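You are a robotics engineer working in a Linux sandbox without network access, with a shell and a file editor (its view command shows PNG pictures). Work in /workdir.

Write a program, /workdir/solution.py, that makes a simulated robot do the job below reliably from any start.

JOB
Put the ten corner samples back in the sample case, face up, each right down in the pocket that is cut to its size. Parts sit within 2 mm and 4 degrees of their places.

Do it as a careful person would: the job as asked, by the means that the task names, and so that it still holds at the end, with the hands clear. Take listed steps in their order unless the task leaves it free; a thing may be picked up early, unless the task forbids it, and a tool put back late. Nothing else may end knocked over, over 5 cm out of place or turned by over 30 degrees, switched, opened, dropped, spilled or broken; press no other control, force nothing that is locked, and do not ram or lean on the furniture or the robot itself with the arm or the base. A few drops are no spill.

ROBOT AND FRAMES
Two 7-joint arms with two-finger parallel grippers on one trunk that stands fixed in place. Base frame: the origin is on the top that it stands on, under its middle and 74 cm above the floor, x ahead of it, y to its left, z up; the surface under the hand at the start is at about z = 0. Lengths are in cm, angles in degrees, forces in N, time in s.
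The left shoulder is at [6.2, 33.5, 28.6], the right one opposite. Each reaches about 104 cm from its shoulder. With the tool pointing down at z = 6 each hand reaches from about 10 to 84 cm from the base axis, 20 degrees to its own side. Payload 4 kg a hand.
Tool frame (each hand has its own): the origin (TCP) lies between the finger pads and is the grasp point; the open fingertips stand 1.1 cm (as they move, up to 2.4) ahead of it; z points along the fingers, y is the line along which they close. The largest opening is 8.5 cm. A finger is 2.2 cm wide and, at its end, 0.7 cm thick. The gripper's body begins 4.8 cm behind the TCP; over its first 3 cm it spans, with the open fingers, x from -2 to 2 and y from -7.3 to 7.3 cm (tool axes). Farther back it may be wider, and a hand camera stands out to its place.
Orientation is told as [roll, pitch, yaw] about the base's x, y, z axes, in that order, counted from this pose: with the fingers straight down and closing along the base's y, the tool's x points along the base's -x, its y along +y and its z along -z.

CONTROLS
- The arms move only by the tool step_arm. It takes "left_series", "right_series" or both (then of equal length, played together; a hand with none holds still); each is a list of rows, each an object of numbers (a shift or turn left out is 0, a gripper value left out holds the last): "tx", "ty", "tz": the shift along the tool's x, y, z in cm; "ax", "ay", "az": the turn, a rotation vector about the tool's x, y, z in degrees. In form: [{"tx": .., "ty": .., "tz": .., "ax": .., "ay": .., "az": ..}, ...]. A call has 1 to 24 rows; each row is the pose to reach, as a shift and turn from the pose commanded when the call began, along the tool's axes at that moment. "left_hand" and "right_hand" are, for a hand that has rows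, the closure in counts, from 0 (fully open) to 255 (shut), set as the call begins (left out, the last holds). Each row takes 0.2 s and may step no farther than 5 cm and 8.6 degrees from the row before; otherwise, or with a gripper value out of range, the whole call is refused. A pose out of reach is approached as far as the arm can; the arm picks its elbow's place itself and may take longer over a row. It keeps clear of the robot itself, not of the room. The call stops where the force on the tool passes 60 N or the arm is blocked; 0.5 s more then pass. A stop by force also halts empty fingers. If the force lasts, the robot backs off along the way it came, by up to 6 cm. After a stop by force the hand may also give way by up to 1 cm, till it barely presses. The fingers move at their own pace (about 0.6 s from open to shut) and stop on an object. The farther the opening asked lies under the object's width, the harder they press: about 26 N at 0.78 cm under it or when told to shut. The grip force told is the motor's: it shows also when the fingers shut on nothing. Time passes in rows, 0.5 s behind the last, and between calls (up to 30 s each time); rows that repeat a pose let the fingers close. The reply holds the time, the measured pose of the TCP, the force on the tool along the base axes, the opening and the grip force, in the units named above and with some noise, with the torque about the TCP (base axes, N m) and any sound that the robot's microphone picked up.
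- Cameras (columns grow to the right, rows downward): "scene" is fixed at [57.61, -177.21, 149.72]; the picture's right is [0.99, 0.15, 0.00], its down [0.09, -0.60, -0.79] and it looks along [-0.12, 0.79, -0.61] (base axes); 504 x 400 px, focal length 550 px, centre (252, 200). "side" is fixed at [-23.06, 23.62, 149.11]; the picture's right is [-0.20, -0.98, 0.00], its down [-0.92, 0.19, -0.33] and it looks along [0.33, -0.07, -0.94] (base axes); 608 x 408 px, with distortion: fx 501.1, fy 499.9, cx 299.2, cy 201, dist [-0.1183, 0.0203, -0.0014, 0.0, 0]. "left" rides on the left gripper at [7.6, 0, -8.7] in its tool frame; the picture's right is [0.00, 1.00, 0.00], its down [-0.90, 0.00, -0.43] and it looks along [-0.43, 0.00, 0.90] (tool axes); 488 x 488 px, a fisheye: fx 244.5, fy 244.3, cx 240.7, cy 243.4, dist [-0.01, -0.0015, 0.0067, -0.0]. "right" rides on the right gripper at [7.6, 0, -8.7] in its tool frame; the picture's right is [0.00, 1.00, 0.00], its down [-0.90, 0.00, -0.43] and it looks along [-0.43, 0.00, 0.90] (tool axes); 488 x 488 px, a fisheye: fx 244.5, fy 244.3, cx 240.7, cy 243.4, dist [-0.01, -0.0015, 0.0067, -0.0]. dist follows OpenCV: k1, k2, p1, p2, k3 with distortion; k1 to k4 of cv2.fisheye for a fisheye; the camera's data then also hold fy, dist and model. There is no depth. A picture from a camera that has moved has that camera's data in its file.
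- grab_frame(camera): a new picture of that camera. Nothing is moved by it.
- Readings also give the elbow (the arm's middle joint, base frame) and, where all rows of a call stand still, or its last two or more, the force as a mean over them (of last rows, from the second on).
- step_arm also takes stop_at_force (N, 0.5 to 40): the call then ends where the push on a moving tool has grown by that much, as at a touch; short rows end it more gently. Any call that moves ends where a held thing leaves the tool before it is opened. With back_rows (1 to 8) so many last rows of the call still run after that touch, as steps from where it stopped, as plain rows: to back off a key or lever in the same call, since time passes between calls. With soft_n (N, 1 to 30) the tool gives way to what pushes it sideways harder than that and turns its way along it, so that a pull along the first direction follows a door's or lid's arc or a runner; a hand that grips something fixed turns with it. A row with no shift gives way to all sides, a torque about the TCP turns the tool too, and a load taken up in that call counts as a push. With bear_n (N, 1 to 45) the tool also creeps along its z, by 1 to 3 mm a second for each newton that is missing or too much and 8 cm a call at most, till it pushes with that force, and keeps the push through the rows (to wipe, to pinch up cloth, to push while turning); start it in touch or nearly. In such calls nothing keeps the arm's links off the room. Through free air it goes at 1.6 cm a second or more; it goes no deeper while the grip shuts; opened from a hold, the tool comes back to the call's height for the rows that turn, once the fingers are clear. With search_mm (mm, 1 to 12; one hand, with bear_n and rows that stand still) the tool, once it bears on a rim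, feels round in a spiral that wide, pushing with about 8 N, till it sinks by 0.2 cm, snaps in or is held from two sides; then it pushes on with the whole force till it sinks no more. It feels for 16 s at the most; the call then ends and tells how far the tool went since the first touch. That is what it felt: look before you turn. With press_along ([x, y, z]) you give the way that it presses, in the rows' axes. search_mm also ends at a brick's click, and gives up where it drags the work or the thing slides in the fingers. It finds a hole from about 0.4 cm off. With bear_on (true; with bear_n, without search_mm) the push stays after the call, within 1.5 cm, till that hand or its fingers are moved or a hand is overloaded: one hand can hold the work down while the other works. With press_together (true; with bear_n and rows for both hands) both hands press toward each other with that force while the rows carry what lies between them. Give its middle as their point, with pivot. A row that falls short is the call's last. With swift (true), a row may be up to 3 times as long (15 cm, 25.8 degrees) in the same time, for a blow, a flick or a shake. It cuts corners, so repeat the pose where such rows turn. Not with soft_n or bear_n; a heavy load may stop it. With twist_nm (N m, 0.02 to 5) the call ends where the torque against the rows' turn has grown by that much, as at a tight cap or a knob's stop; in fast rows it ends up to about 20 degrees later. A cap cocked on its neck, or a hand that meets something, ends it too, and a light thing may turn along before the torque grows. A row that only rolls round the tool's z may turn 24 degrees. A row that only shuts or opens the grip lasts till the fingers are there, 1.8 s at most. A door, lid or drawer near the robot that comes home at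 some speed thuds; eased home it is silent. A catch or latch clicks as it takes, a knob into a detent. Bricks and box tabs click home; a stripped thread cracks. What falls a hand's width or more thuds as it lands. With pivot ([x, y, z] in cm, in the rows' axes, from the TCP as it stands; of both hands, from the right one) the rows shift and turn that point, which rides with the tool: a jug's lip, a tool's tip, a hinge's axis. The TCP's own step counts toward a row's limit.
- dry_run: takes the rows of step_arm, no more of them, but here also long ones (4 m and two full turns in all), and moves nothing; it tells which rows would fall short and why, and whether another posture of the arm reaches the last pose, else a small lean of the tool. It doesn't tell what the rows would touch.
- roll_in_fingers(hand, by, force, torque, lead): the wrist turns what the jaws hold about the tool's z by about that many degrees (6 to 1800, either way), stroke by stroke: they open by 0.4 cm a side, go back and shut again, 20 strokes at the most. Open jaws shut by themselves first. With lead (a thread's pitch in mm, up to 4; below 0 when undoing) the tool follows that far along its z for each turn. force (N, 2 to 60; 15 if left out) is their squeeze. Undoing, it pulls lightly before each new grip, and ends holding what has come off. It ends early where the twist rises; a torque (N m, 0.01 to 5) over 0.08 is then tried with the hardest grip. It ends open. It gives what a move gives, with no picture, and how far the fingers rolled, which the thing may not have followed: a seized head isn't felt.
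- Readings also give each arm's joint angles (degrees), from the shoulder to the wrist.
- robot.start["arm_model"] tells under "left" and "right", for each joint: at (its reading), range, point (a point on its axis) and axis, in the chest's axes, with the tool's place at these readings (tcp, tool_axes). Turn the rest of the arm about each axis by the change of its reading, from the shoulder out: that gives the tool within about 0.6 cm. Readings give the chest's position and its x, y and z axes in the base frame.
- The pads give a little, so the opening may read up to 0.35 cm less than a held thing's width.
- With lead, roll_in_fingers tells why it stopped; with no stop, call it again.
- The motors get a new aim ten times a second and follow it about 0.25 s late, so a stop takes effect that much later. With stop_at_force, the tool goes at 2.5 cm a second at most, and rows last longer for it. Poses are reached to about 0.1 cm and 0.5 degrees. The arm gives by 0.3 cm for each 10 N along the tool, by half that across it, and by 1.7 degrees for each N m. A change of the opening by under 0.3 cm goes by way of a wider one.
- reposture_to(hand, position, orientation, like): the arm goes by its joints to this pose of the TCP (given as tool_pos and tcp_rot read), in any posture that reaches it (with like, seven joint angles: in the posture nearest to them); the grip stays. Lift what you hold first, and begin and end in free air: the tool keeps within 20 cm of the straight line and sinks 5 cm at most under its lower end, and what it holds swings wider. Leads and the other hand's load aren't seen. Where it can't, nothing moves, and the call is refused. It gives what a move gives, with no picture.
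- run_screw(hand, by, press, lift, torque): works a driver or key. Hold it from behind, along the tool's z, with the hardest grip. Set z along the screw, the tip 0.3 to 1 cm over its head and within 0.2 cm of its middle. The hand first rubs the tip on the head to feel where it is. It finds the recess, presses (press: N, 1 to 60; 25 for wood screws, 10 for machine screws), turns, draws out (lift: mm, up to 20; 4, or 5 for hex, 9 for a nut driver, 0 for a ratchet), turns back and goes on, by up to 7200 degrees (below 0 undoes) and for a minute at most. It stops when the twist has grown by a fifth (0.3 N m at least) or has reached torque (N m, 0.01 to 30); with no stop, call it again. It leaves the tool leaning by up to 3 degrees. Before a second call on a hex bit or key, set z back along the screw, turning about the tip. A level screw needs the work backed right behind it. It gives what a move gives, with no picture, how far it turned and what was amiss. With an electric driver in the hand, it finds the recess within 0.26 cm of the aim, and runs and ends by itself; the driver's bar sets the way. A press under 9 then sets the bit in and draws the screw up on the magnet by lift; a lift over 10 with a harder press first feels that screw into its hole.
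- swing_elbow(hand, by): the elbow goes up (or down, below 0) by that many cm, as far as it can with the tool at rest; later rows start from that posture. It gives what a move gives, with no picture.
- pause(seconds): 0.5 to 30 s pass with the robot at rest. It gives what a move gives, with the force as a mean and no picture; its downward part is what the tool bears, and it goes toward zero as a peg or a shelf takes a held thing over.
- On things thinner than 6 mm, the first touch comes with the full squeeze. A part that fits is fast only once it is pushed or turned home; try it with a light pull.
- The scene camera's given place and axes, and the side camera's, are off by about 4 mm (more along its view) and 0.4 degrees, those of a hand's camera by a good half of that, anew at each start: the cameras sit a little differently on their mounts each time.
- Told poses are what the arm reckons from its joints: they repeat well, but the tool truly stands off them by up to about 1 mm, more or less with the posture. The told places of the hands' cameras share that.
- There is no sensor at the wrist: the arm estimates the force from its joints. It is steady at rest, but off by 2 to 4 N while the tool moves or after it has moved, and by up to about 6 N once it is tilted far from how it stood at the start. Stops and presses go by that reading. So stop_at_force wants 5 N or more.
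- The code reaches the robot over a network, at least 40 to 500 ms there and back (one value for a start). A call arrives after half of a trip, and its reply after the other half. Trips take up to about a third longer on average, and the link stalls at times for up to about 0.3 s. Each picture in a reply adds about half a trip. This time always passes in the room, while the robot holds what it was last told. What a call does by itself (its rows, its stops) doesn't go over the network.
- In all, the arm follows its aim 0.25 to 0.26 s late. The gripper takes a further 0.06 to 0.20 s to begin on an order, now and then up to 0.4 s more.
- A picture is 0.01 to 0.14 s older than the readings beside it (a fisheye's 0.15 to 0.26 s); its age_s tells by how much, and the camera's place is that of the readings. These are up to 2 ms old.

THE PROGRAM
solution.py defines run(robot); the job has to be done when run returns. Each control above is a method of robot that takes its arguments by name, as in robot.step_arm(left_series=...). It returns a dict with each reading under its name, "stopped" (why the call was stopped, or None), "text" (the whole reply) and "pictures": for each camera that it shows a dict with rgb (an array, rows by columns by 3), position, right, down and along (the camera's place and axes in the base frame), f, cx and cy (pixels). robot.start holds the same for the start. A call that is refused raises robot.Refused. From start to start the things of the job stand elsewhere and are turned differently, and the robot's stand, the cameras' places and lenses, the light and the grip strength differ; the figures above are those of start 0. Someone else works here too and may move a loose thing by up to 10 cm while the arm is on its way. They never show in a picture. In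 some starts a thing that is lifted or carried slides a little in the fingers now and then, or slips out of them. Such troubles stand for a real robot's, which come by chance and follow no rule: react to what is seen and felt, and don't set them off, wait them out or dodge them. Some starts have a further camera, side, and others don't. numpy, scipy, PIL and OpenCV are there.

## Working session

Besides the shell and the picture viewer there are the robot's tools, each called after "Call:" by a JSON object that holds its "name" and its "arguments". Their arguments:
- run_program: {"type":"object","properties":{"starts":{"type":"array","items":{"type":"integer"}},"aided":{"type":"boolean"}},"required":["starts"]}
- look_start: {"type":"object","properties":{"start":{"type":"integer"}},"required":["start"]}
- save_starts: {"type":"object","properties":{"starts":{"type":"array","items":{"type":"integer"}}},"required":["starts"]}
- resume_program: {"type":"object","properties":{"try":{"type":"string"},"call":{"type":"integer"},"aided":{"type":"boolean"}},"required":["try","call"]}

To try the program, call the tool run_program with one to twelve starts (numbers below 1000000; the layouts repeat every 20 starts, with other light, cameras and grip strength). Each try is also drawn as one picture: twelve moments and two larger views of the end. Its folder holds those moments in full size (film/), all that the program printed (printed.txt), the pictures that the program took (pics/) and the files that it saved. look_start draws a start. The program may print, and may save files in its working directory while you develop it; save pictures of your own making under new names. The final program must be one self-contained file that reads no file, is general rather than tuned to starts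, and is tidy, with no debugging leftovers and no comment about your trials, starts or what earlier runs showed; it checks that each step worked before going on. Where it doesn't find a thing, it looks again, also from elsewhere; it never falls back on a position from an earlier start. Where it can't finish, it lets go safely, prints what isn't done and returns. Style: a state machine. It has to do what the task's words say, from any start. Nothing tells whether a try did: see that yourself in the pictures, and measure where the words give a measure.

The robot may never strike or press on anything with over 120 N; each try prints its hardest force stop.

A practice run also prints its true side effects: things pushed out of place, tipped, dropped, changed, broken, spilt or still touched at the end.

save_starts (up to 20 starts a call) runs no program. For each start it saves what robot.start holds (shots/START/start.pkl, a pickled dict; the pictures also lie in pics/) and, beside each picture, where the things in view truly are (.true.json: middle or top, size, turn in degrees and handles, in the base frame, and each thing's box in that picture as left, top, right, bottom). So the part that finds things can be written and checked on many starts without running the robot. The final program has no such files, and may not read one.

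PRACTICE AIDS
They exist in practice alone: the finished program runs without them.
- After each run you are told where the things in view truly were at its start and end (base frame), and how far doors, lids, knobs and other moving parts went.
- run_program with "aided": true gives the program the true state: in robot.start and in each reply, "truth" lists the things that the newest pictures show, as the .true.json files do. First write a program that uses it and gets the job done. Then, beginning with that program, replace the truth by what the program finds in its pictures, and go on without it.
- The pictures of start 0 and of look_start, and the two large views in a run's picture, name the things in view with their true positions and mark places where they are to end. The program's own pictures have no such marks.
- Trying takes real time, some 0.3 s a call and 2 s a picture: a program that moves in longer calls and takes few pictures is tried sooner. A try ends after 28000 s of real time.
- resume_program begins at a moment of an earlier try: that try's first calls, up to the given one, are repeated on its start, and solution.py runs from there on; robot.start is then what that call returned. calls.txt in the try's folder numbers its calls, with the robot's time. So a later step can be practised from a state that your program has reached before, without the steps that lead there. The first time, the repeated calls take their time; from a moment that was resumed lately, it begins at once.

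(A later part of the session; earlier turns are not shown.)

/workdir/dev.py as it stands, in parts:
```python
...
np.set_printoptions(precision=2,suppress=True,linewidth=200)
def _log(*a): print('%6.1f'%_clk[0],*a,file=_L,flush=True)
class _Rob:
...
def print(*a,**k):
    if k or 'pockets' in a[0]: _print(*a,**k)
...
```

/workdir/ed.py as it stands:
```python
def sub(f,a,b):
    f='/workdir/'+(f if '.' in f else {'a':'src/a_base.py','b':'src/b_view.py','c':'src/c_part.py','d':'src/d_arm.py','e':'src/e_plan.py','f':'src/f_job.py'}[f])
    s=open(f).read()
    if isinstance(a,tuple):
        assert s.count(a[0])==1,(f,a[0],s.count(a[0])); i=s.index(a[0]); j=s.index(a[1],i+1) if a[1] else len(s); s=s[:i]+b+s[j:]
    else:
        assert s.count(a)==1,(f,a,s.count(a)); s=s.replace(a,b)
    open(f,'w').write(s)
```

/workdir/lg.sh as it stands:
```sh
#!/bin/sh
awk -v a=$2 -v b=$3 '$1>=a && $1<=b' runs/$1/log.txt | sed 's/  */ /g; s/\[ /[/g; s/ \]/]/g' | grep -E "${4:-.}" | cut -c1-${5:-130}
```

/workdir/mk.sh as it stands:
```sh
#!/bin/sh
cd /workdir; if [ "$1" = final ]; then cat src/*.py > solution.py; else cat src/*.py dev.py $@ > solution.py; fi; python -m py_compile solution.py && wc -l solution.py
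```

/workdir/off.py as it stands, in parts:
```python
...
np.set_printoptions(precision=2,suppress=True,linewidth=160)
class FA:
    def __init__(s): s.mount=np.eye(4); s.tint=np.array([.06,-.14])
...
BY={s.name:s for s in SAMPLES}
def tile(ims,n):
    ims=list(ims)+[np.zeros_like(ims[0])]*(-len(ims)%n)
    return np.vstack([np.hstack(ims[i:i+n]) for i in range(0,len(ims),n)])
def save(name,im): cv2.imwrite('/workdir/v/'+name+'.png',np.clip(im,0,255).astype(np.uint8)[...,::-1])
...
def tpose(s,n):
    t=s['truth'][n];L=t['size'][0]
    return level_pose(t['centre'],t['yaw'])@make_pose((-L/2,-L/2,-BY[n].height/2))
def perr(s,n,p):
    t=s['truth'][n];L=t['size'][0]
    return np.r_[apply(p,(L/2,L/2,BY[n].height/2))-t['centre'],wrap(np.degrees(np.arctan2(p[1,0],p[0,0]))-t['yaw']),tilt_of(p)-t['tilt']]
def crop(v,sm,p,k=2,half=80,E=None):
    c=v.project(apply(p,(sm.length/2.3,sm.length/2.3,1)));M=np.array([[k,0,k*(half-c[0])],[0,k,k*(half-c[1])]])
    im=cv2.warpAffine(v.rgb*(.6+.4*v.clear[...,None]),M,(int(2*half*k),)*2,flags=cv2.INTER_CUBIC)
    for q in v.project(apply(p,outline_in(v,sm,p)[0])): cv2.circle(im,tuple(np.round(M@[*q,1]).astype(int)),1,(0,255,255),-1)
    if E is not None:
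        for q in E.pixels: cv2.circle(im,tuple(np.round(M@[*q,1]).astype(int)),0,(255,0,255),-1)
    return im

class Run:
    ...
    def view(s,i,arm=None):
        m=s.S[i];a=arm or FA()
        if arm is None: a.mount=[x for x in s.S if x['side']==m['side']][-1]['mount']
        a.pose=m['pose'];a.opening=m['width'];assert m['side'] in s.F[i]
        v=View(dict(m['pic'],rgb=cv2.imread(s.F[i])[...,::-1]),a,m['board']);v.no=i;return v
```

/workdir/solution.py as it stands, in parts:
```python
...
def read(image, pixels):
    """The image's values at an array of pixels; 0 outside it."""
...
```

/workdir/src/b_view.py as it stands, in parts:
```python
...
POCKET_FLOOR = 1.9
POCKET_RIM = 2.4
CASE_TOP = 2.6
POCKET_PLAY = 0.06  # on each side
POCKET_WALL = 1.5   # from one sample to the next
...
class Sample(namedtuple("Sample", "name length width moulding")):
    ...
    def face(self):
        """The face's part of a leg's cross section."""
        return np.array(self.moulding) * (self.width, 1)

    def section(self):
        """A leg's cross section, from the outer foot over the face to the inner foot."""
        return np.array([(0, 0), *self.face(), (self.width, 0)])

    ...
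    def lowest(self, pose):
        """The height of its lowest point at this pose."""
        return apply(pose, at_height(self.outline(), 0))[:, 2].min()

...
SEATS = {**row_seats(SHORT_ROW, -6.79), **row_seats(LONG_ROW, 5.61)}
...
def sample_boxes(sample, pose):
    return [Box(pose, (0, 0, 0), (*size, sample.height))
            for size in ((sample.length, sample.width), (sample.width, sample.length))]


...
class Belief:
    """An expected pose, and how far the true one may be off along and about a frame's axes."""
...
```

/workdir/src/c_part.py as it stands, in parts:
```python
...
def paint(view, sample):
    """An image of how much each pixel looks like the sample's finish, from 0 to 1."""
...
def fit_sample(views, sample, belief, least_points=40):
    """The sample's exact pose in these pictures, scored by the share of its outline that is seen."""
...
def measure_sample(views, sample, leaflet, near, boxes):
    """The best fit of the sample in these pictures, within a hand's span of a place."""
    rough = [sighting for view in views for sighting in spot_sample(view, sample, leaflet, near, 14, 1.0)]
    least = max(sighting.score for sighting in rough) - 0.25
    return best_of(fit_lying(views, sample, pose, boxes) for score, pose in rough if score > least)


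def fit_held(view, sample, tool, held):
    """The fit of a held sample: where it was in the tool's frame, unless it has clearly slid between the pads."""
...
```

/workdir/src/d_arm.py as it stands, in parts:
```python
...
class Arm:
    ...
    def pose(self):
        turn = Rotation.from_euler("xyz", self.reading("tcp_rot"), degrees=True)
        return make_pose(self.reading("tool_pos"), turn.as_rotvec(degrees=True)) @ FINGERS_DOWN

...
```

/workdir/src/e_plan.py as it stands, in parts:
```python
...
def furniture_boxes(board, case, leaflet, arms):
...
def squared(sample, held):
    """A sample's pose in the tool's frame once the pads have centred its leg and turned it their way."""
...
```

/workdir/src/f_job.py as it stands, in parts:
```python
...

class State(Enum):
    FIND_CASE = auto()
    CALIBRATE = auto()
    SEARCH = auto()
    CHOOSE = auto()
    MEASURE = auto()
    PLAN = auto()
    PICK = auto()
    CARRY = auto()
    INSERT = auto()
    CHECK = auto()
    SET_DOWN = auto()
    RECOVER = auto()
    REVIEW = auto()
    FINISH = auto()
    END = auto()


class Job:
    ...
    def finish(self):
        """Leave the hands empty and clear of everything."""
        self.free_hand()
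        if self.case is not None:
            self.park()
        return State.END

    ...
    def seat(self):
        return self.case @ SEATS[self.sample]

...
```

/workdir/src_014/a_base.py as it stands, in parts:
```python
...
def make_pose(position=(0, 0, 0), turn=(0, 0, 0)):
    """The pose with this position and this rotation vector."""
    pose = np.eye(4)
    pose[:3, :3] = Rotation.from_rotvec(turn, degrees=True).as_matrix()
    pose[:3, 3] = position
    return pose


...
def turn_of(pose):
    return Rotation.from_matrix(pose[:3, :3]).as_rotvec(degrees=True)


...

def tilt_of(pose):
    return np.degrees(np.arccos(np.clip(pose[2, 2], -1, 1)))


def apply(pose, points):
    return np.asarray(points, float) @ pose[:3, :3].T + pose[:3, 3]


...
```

Call:
{"name": "run_program", "arguments": {"starts": [18,9,14,34], "aided": true}}

```text
start 18: the program ran to its end; ended at 1320 s after 985 calls; force stops 0; side effects: none; picture: runs/016_start18/film.png
truly, at the start (base frame, cm): gilt corner sample middle [29.3, -36.5, 2.0], turned 45.0 degrees; walnut corner sample middle [42.5, 10.5, 1.9], turned -135.0 degrees; black corner sample middle [38.5, 24.0, 2.0], turned -45.0 degrees; oak corner sample middle [39.8, -52.4, 1.8], turned 1.0 degrees; silver corner sample middle [22.1, 26.1, 1.8], turned 88.0 degrees; red corner sample middle [29.3, 10.7, 1.9], turned -135.0 degrees; white corner sample middle [42.5, -36.7, 1.8], turned 45.0 degrees; blue corner sample middle [52.8, -41.7, 1.8], turned -1.0 degrees; green corner sample middle [55.2, 23.2, 1.6], turned 124.0 degrees; cherry corner sample middle [25.4, -54.3, 2.0], turned -27.0 degrees; sample case leaflet middle [64.5, -13.0, 13.3], turned -90.0 degrees; sample case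 middle [37.5, -13.0, 1.8], turned -90.0 degrees; cream work board middle [37.5, -13.0, 0.5], turned -90.0 degrees
truly, at the end (base frame, cm): gilt corner sample middle [43.1, -4.0, 3.0], turned -135.0 degrees; walnut corner sample middle [43.1, -10.3, 2.9], turned -135.0 degrees; black corner sample middle [43.1, -16.2, 3.0], turned -135.0 degrees; oak corner sample middle [43.0, -21.6, 2.8], turned -135.0 degrees; silver corner sample middle [43.1, -26.6, 2.8], turned -135.0 degrees; red corner sample middle [30.7, -2.9, 2.9], turned -135.0 degrees; white corner sample middle [30.7, -8.9, 2.8], turned -135.0 degrees; blue corner sample middle [30.7, -14.5, 2.8], turned -136.0 degrees; green corner sample middle [30.6, -19.7, 3.0], turned -135.0 degrees; cherry corner sample middle [30.6, -24.3, 3.0], turned -135.0 degrees; sketchbook middle [27.0, 78.0, 14.7], turned -2.0 degrees; sample case middle [37.5, -13.0, 1.8], turned -90.0 degrees; cream work board middle [37.5, -13.0, 0.5], turned -90.0 degrees; screw press platen middle [57.0, 81.0, 23.4], slid to 0.0 (shut 0.0, open 6.0)
truly, parts that move: screw press platen slides from 0 (shut) to 60 (open) mm: 0 at the start, 0 to 0 on the way, 0 at the end
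All samples are in their pockets.

start 9: the program ran to its end; ended at 1267 s after 1003 calls; force stops 0; side effects: none; picture: runs/016_start9/film.png
truly, at the start (base frame, cm): gilt corner sample middle [29.3, -36.5, 2.0], turned 45.0 degrees; walnut corner sample middle [44.0, 14.8, 1.9], turned 95.0 degrees; black corner sample middle [40.9, 29.1, 2.0], turned -66.0 degrees; oak corner sample middle [38.3, -57.0, 1.8], turned 43.0 degrees; silver corner sample middle [25.1, 34.5, 1.4], turned 86.0 degrees; red corner sample middle [29.3, 10.7, 1.9], turned -135.0 degrees; white corner sample middle [45.1, -39.4, 1.8], turned -175.0 degrees; blue corner sample middle [54.2, -45.6, 1.8], turned -1.0 degrees; green corner sample middle [57.1, 17.0, 1.6], turned 18.0 degrees; cherry corner sample middle [20.5, -52.1, 1.6], turned 73.0 degrees; sample case middle [37.5, -13.0, 1.8], turned -90.0 degrees; sample case leaflet middle [64.9, -14.0, 13.3], turned -90.0 degrees; cream work board middle [37.5, -13.0, 0.5], turned -90.0 degrees
truly, at the end (base frame, cm): gilt corner sample middle [43.1, -4.0, 3.0], turned -135.0 degrees; walnut corner sample middle [43.1, -10.4, 2.9], turned -135.0 degrees; black corner sample middle [43.1, -16.3, 3.0], turned -135.0 degrees; oak corner sample middle [43.1, -21.6, 2.8], turned -136.0 degrees; silver corner sample middle [43.2, -26.5, 2.8], turned -135.0 degrees; red corner sample middle [30.7, -2.9, 2.9], turned -135.0 degrees; white corner sample middle [30.7, -9.0, 2.8], turned -135.0 degrees; blue corner sample middle [30.7, -14.5, 2.8], turned -135.0 degrees; green corner sample middle [30.6, -19.7, 3.0], turned -135.0 degrees; cherry corner sample middle [30.7, -24.2, 3.0], turned -135.0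 degrees; sketchbook middle [27.0, 78.0, 14.7], turned -2.0 degrees; sample case middle [37.5, -13.0, 1.8], turned -90.0 degrees; cream work board middle [37.5, -13.0, 0.5], turned -90.0 degrees; screw press platen middle [57.0, 81.0, 23.4], slid to 0.0 (shut 0.0, open 6.0)
truly, parts that move: screw press platen slides from 0 (shut) to 60 (open) mm: 0 at the start, 0 to 0 on the way, 0 at the end
All samples are in their pockets.

start 14: the program ran to its end; ended at 1115 s after 813 calls; force stops 0; side effects: none; picture: runs/016_start14/film.png
truly, at the start (base frame, cm): gilt corner sample middle [29.3, -31.5, 2.0], turned 45.0 degrees; walnut corner sample middle [42.5, 15.5, 1.9], turned -135.0 degrees; black corner sample middle [37.5, 33.5, 2.0], turned -9.0 degrees; oak corner sample middle [36.4, -52.0, 1.8], turned -100.0 degrees; silver corner sample middle [19.8, 31.9, 1.4], turned -132.0 degrees; red corner sample middle [23.7, 17.9, 1.9], turned -151.0 degrees; white corner sample middle [45.2, -34.6, 1.8], turned 170.0 degrees; blue corner sample middle [49.2, -52.8, 1.6], turned 33.0 degrees; green corner sample middle [52.8, 35.8, 1.6], turned -140.0 degrees; cherry corner sample middle [25.1, -53.9, 1.6], turned 169.0 degrees; sample case leaflet middle [64.5, -8.0, 13.3], turned -90.0 degrees; sample case middle [37.5, -8.0, 1.8], turned -90.0 degrees; cream work board middle [37.5, -8.0, 0.5], turned -90.0 degrees
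truly, at the end (base frame, cm): gilt corner sample middle [43.1, 1.0, 3.0], turned -135.0 degrees; walnut corner sample middle [43.1, -5.4, 2.9], turned -135.0 degrees; black corner sample middle [43.1, -11.2, 3.0], turned -135.0 degrees; oak corner sample middle [43.1, -16.6, 2.8], turned -135.0 degrees; silver corner sample middle [43.0, -21.5, 2.8], turned -135.0 degrees; red corner sample middle [30.7, 2.1, 2.9], turned -135.0 degrees; white corner sample middle [30.8, -4.0, 2.8], turned -135.0 degrees; blue corner sample middle [30.7, -9.6, 2.8], turned -136.0 degrees; green corner sample middle [30.7, -14.6, 3.0], turned -136.0 degrees; cherry corner sample middle [30.7, -19.2, 3.0], turned -135.0 degrees; sketchbook middle [27.0, 83.0, 14.7], turned -2.0 degrees; sample case middle [37.5, -8.0, 1.8], turned -90.0 degrees; cream work board middle [37.5, -8.0, 0.5], turned -90.0 degrees
truly, parts that move: screw press platen slides from 0 (shut) to 60 (open) mm: 0 at the start, 0 to 0 on the way, 0 at the end
All samples are in their pockets.

start 34: the program ran to its end; ended at 1198 s after 908 calls; force stops 0; side effects: none; picture: runs/016_start34/film.png
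truly, at the start (base frame, cm): gilt corner sample middle [29.3, -31.5, 2.0], turned 45.0 degrees; walnut corner sample middle [42.5, 15.5, 1.9], turned -135.0 degrees; black corner sample middle [37.5, 33.5, 2.0], turned -9.0 degrees; oak corner sample middle [36.4, -52.0, 1.8], turned -100.0 degrees; silver corner sample middle [19.8, 31.9, 1.4], turned -132.0 degrees; red corner sample middle [23.7, 17.9, 1.9], turned -151.0 degrees; white corner sample middle [45.2, -34.6, 1.8], turned 170.0 degrees; blue corner sample middle [49.2, -52.8, 1.6], turned 33.0 degrees; green corner sample middle [52.7, 35.9, 1.6], turned -140.0 degrees; cherry corner sample middle [25.1, -53.9, 1.6], turned 169.0 degrees; sample case leaflet middle [64.5, -8.0, 13.3], turned -90.0 degrees; sample case middle [37.5, -8.0, 1.8], turned -90.0 degrees; cream work board middle [37.5, -8.0, 0.5], turned -90.0 degrees
truly, at the end (base frame, cm): gilt corner sample middle [43.1, 1.0, 3.0], turned -135.0 degrees; walnut corner sample middle [43.1, -5.4, 2.9], turned -135.0 degrees; black corner sample middle [43.0, -11.2, 3.0], turned -135.0 degrees; oak corner sample middle [43.1, -16.6, 2.8], turned -135.0 degrees; silver corner sample middle [43.0, -21.5, 2.8], turned -135.0 degrees; red corner sample middle [30.7, 2.2, 2.9], turned -135.0 degrees; white corner sample middle [30.7, -3.9, 2.8], turned -135.0 degrees; blue corner sample middle [30.7, -9.5, 2.8], turned -135.0 degrees; green corner sample middle [30.6, -14.6, 3.0], turned -135.0 degrees; cherry corner sample middle [30.7, -19.2, 3.0], turned -135.0 degrees; sketchbook middle [27.0, 83.0, 14.7], turned -2.0 degrees; sample case middle [37.5, -8.0, 1.8], turned -90.0 degrees; cream work board middle [37.5, -8.0, 0.5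], turned -90.0 degrees
truly, parts that move: screw press platen slides from 0 (shut) to 60 (open) mm: 0 at the start, 0 to 0 on the way, 0 at the end
All samples are in their pockets.
```

```bash
cd /workdir && cp -r src src_016 && python sm.py 016; for r in runs/016*; do echo $r; awk '$2=="held" && ($7>0.5 || $7<-0.5 || $9>0.6 || $5<0.4)' $r/log.txt | sed 's/  */ /g' | cut -d' ' -f1-10 | tr '\n' ';' | cut -c1-1200; echo; done
```

```text
== 016_start14 10 plain
 215 gilt r m0.94 g0/0 !was sliding out of the fingers
 965 silver l m0.65 g0/36 !has moved
1073 REVIEW ?black end 1115.3
== 016_start18 7 plain
 243 gilt r m0.97 g0/0 !has moved
 261 gilt r m0.92 !needs a closer look
 775 green l m0.92 g0/0 z0.52 z0.11
 877 oak r m0.94 g90/0 z0.32 z-0.1
 992 cherry r m0.92 g90/0 !has slipped
1144 silver r m0.78 !needs a closer look
1163 silver l m0.73 g0/12 z0.39 z0.42 z0.41 z-0.06
1277 REVIEW ?green end 1319.8
== 016_start34 7 plain
 207 gilt r m0.99 g0/0 !was sliding out of the fingers
 346 white r m0.97 g0/0 !was sliding out of the fingers
 630 black l m0.63 g180/0 !has slipped
 658 black l m0.70 g-90/0 z0.47 z0.46 z0.45 z0.51 z0.47 z0.51 z0.51 z0.52 z0.5 z-0.
 795 green l m0.85 g0/0 z0.45 z0.5 z0.52 z0.44 z0.54 z0.56 z0.08
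 989 cherry r m1.00 g0/0 z0.39 z-0.04
1156 REVIEW ?black end 1197.6
== 016_start9 9 plain
 179 gilt r m0.98 g0/0 !was sliding out of the fingers
 220 gilt r m1.00 g0/0 !has slipped
 719 green l m0.95 g-90/0 !has slipped
 759 green l m0.90 g-90/0 z0.84 z0.88 z0.81 z0.87 z0.86 z0.77 z0.86 z0.82 z0.83 z0.83 z0.33
 914 oak r m0.98 g0/0 !has slipped
1226 REVIEW ?black end 1267.0
runs/016_start14
 247.3 held gilt 48 0.82 sag 1.56 true -0.04; 664.4 held black 175 1.00 sag 0.62 true 0.09; 666.1 held black 176 1.00 sag 0.56 true 0.08;

runs/016_start18
1104.2 held cherry 317 0.96 sag 0.76 true 0.32 err;

runs/016_start34
 238.6 held gilt 48 0.86 sag 1.57 true 0.05; 291.2 held gilt 61 0.83 sag 0.99 true 0.05; 368.9 held white 88 0.83 sag 4.19 true 4.09;

runs/016_start9
 202.6 held gilt 40 0.86 sag 1.52 true -0.10; 819.5 held green 233 0.80 sag 0.12 true 0.62; 820.7 held green 235 0.95 sag 0.12 true 0.65;
```

```bash
cd /workdir && cat > t24.py <<'EOF'
from off import *
ims=[];i2=[];i3=[]
for d,i in(('016_start14',48),('016_start34',48),('016_start9',40)):
    R=Run(d);m=R.S[i];sm=BY[m['name']];v=R.view(i);tool=m['pose'];g=tool@m['held'];pads=tool@make_pose((0,0,2))
    u=fit_sample([v],sm,Belief(g,(0.1, 0.04, 0.05, 0.5, 0.8, 0.25),pads),15)
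    s,p=fit_held(v,sm,tool,m['held']);dd=inv(pads)@p@inv(g)@pads
    print(d,u.score,s,dd[:3,3],turn_of(dd),v.cast)
    ims.append(crop(v,sm,g,1.5,125));i2.append(crop(v,sm,p,1.5,125));v.rgb=paint(v,sm)[...,None]*np.full(3,255,np.float32);i3.append(crop(v,sm,g,1.5,125))
save('a',tile(ims+i2+i3,3))
EOF
OMP_NUM_THREADS=1 python t24.py
```

```text
016_start14 0.5517241379310345 0.8166666666666667 [-0.75 -0.1   0.96] [-0.41 -7.05 -0.38] [ 5.05  0.05 -0.13]
016_start34 0.5344827586206896 0.864406779661017 [-0.65 -0.14  0.95] [-1.17 -7.8  -0.32] [ 4.99  0.05 -0.11]
016_start9 0.5964912280701754 0.864406779661017 [-0.73 -0.16  0.94] [-0.46 -6.77 -0.72] [ 4.88  0.1  -0.22]
```

View /workdir/v/a.png

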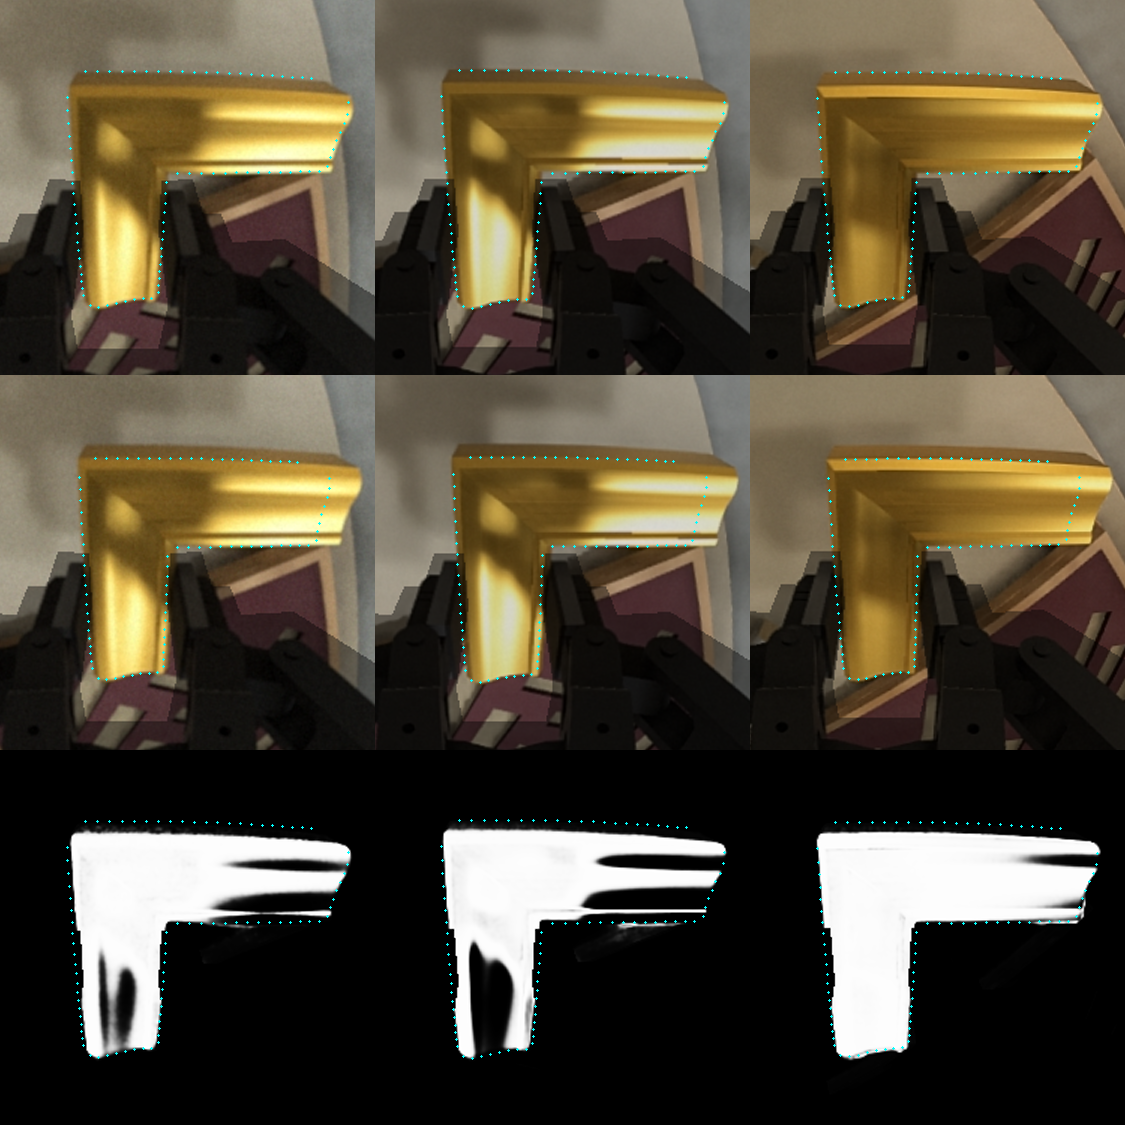

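```bash
cd /workdir && cat > t25.py <<'EOF'
import off
from off import *
from multiprocessing import Pool
def one(a):
    d,mode=a
    off.finished_part=lambda s: s.face() if s.name=='silver' or mode else s.section()
    out=[];R=Run(d);sm=BY['gilt']
    for i,m in enumerate(R.S):
        if m['name']!='gilt': continue
        if m['tag'] in('carry','insert') and m['held'] is not None:
            v=R.view(i);tool=m['pose'];h=squared(sm,m['held'])
            s,p=fit_held(v,sm,tool,h)
            out.append(('hold',d[5:],i,np.r_[s,perr(m,sm.name,p),sm.lowest(tool@h)-sm.lowest(p)]))
        if m['tag']=='measure' and R.S[i-1]['tag']=='measure' and i+1<len(R.S) and R.S[i+1]['tag']=='pick':
            V=[R.view(i-1),R.view(i)];c=apply(tpose(m,sm.name),sm.middle);c[2]=2 if c[2]<2.5 else 3.6 if c[2]<4 else 5
            s,p=measure_sample(V,sm,m['leaflet'],c,furniture_boxes(m['board'],m['case'],m['leaflet'],[])+[b for n,q in m['places'].items() if n!=sm.name for b in sample_boxes(BY[n],q)])
            out.append(('meas',d[5:],i,np.r_[s,perr(m,sm.name,p),0]))
    I=[i for i,m in enumerate(R.S) if m['tag']=='review'][-4:]
    if I:
        V=[R.view(i) for i in I];m=R.S[I[-1]];seat=m['case']@SEATS[sm]
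        s,p=fit_sample(V,sm,Belief(seat,(.4,.4,.4,3,3,3),seat@make_pose(sm.middle)));out.append(('rev',d[5:],i,np.r_[s,perr(m,sm.name,p),0]))
    return out
if __name__=='__main__':
  for mode in(0,1):
    O=sum(Pool(2).map(one,[(d,mode) for d in sorted(sum([glob.glob('runs/%s*'%a) for a in sys.argv[1:]],[]))]),[])
    for k in('meas','hold','rev'):
        X=np.array([o[3] for o in O if o[0]==k]);print(mode,k,len(X),'min score %.2f'%X[:,0].min(),'mean',X.mean(0),'rms',np.sqrt((X**2).mean(0))[1:],'max',abs(X).max(0)[1:])
EOF
time OMP_NUM_THREADS=1 python t25.py 009 010 013 014 016
```

```text
0 meas 32 min score 0.84 mean [ 0.96  0.   -0.03 -0.11  0.02  0.64  0.  ] rms [0.05 0.04 0.11 0.23 0.78 0.  ] max [0.11 0.09 0.19 0.64 1.55 0.  ]
0 hold 156 min score 0.53 mean [ 0.8   0.    0.04 -0.06  0.01  0.11  0.07] rms [0.12 0.2  0.18 0.32 1.23 0.27] max [0.55 0.66 1.07 0.94 7.36 1.6 ]
0 rev 21 min score 0.41 mean [ 0.54  0.03 -0.04 -0.23 -0.46  2.44  0.  ] rms [0.11 0.09 0.32 0.93 3.49 0.  ] max [0.25 0.25 0.93 2.27 8.89 0.  ]
1 meas 32 min score 0.74 mean [ 0.82 -0.01 -0.   -0.11  0.17  0.84  0.  ] rms [0.06 0.03 0.11 0.32 0.92 0.  ] max [0.12 0.1  0.2  0.69 1.6  0.  ]
1 hold 156 min score 0.68 mean [ 0.88 -0.01 -0.01 -0.   -0.    0.05 -0.  ] rms [0.06 0.05 0.04 0.28 0.48 0.05] max [0.28 0.25 0.11 0.55 2.16 0.16]
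1 rev 21 min score 0.51 mean [ 0.56 -0.05 -0.03 -0.16 -1.41  4.05  0.  ] rms [0.17 0.06 0.32 1.47 4.58 0.  ] max [0.39 0.16 0.9  2.04 8.97 0.  ]
real	1m32.007s
user	2m32.547s
sys	0m0.896s
```

```bash
cd /workdir && python - <<'EOF'
from ed import sub
sub('c','''    """The part of the cross section that shows the finish. Silver sides mirror what is beside them."""
    return sample.face() if sample.name == "silver" else sample.section()
''','''    """The part of the cross section that shows the finish. Metallic sides mirror what is beside them."""
    return sample.face() if sample.name in ("gilt", "silver") else sample.section()
''')
sub('f','offsets[:, 2].max() < 0.3\n','offsets[:, 2].max() < 0.35\n')
EOF
./lg.sh 016_start14 965 1010 'fit|meas|grip|!!!' 120; ./lg.sh 016_start18 243 275 'fit|meas gilt|grip|!!!' 120
```

```text
 970.9 meas silver [259, 260] 0.65 err [0.12 0.07 0.41 0.59 8.77 7.]
 970.9 grip cost 2.13 yaw 0 lean 36 open 2.5 [2.89 0.8 3.28] spot None
 978.8 fit silver [259, 260, 261] 0.58 err [-0.17 -0.04 -0.27 -0.41 6.94 7.] chg [0.29 -0.18 -0.38] [-6.44 2.52 -1.2]
 978.8 fit silver [259, 260, 261] 0.54 err [-0.01 0.13 0.27 1.14 9.76 7.] chg [-0.14 0.09 -0.1] [0.02 0.92 1.28]
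 978.8 fit silver [261] 0.39 err [-0.05 0.14 0.19 0.26 9.21 7.] chg [-0.03 0.01 -0.04] [-0.53 -0.16 -0.86]
 978.8 !!! Setback the silver sample has moved 
 990.9 meas silver [262, 263] 0.70 err [-0.19 -0.09 0.11 -0.43 9.93 7.]
 990.9 grip cost 2.43 yaw 0 lean 36 open 2.5 [2.89 0.8 3.28] spot None
 998.7 fit silver [262, 263, 264] 0.59 err [-0.04 0.14 -0.06 0.17 7.1 7.] chg [-0.23 -0.07 0.02] [-6.91 0.6 0.55]
 998.7 fit silver [262, 263, 264] 0.41 err [-0.12 0.22 0.33 3.02 14.5 7.] chg [0.15 0. -0.17] [1.53 1.9 2.43]
 998.7 fit silver [264] 0.82 err [-0.09 0.16 -0.04 -0.09 6.93 7.] chg [-0.01 -0.04 0.02] [-0.22 -0.15 -0.25]
1003.6 fit silver [262, 263, 264, 265] 0.67 err [-0.04 0.17 -0.02 -0.17 7.08 7.] chg [-0.04 -0.01 0.05] [-0.3 0.01 -0.34
1003.6 fit silver [262, 263, 264, 265] 0.42 err [-0.15 0.02 0.32 0.19 12.18 7.] chg [0.26 0.21 -0.1] [-1.24 3.14 -0.37]
1003.6 fit silver [265] 0.81 err [-0.05 0.18 -0. -0.48 6.94 7.] chg [-0.03 0.01 0.01] [-0.1 -0.14 -0.31]
 248.6 meas gilt [40, 41] 0.97 err [-0.01 -0.04 -0.13 -0.03 0.43 0.]
 248.6 grip cost 0.01 yaw 0 lean 0 open 2.5 [4.9 1.5 3.03] spot None
 258.8 fit gilt [40, 41, 42] 0.64 err [1.29 8.06 -0.13 3.97 0.48 0.] chg [-0. -0. -0.] [-0.05 -0.03 0.]
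 258.8 fit gilt [40, 41, 42] 0.64 err [1.29 8.06 -0.13 3.97 0.43 0.] chg [-0. 0.01 -0.07] [-0.35 -0.25 -0.]
 258.8 fit gilt [42] 0.00 err [1.29 8.06 -0.13 3.97 0.43 0.] chg [-0. -0. -0.] [0. 0. 0.]
 258.8 !!! Setback the gilt sample has moved 
 272.7 meas gilt [43, 44] 0.92 err [0.01 0. -0.14 -0.52 1.14 0.]
 272.7 !!! Setback the gilt sample needs a closer look 
```

```bash
cd /workdir && ./mk.sh final && python - <<'EOF'
import ast,re,collections
s=open('solution.py').read();t=ast.parse(s)
defs=set()
for n in ast.walk(t):
    if isinstance(n,(ast.FunctionDef,ast.ClassDef)): defs.add(n.name)
    if isinstance(n,ast.Name) and isinstance(n.ctx,ast.Store): defs.add(n.id)
    if isinstance(n,ast.alias): defs.add(n.asname or n.name)
    if isinstance(n,ast.Attribute) and isinstance(n.ctx,ast.Store): defs.add(n.attr)
used=collections.Counter([n.id for n in ast.walk(t) if isinstance(n,ast.Name) and isinstance(n.ctx,ast.Load)]+[n.attr for n in ast.walk(t) if isinstance(n,ast.Attribute) and isinstance(n.ctx,ast.Load)])
print(sorted(d for d in defs if not used[d]))
for f in ast.walk(t):
    if isinstance(f,ast.FunctionDef):
        st={n.id for n in ast.walk(f) if isinstance(n,ast.Name) and isinstance(n.ctx,ast.Store)}|{a.arg for a in f.args.args}
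        ld={n.id for n in ast.walk(f) if isinstance(n,ast.Name) and isinstance(n.ctx,ast.Load)}
        if st-ld-{'_','self'}: print(f.name,st-ld)
print(max(map(len,s.splitlines())))
EOF
grep -n "truth\|open(\|pickle\|import" solution.py; sed -n '/def carry(self)/,/def check(self)/p' solution.py
```

```text
1499 solution.py
['CASE_TOP', '_', '__init__', 'calibrate', 'carry', 'check', 'choose', 'find_case', 'finish', 'measure', 'pick', 'recover', 'review', 'search', 'set_down', 'tilt_of']
118
10:import itertools
11:from collections import Counter, namedtuple
12:from enum import Enum, auto
14:import cv2
15:import numpy as np
16:from numpy.linalg import inv, norm
17:from scipy.ndimage import gaussian_filter1d
18:from scipy.optimize import least_squares, linprog
19:from scipy.spatial.transform import Rotation
    def carry(self):
        """Bring the sample beside its pocket, from where the camera sees them both."""
        hover, pocket = self.above_seat(CARRY_HEIGHT - POCKET_FLOOR), apply(self.seat, self.sample.middle)
        camera, ahead = apply(hover, CAMERA), hover[:3, 2]
        aim = camera + ahead * (pocket - camera)[2] / ahead[2]
        view = self.look_from(make_pose(pocket - aim) @ hover)
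        self.spot = self.seat
        self.measure_hold(view)
        self.measure_pocket(view)
        return State.INSERT

    def insert(self):
        """Lower the sample gently; as long as it lands on the rim, lift it and try a hair to the side."""
        arm = self.arm
        self.travel(self.above_seat(CARRY_HEIGHT - POCKET_FLOOR))
        arm.follow([self.above_seat(1.0)], 0.25, stop_at_force=8)
        height, rims = self.offset_from_seat()[2], []
        for probe in PROBES:
            if height > 1.4:
                self.spot, self.review_due = None, True
                break
            hover = max([0.9] + [rim + 0.35 for rim in rims[-1:]])
            arm.line_up(arm.pose[:3, 3] - self.offset_from_seat() + probe + (0, 0, hover))
            arm.touch_down(hover + 0.45, 0.06)
            self.check_hold()
            height = self.offset_from_seat()[2]
            if height < 0.25 or (len(rims) > 1 and height < max(min(rims) - 0.25, sorted(rims)[-2] - 0.42)):
                self.let_go()
                return State.CHECK
            rims.append(height)
        raise Setback(f"the {self.sample.name} sample does not go into its pocket")

    def check(self):
```

```bash
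cd /workdir && python - <<'EOF'
from ed import sub
T='''def tilt_of(pose):
    return np.degrees(np.arccos(np.clip(pose[2, 2], -1, 1)))


'''
sub('a',T,'')
sub('b','CASE_TOP = 2.6\n','')
sub('dev.py','def _log(*a)',T+'def _log(*a)')
sub('off.py','class FA:',T+'class FA:')
sub('f','''            if height < 0.25 or (len(rims) > 1 and height < max(min(rims) - 0.25, sorted(rims)[-2] - 0.42)):
''','''            if has_sunk_in(height, rims):
''')
sub('f','''class State(Enum):''','''def has_sunk_in(height, rims):
    """Whether a touch at this height is on a pocket's floor: near it, or well under the touches on its rim."""
    depth = POCKET_RIM - POCKET_FLOOR
    if height < depth / 2:
        return True
    return len(rims) > 1 and height < max(min(rims) - depth / 2, sorted(rims)[-2] - 0.85 * depth)


class State(Enum):''')
EOF
./mk.sh final && rm -rf src_017 && cp -r src src_017
```

```text
1502 solution.py
```

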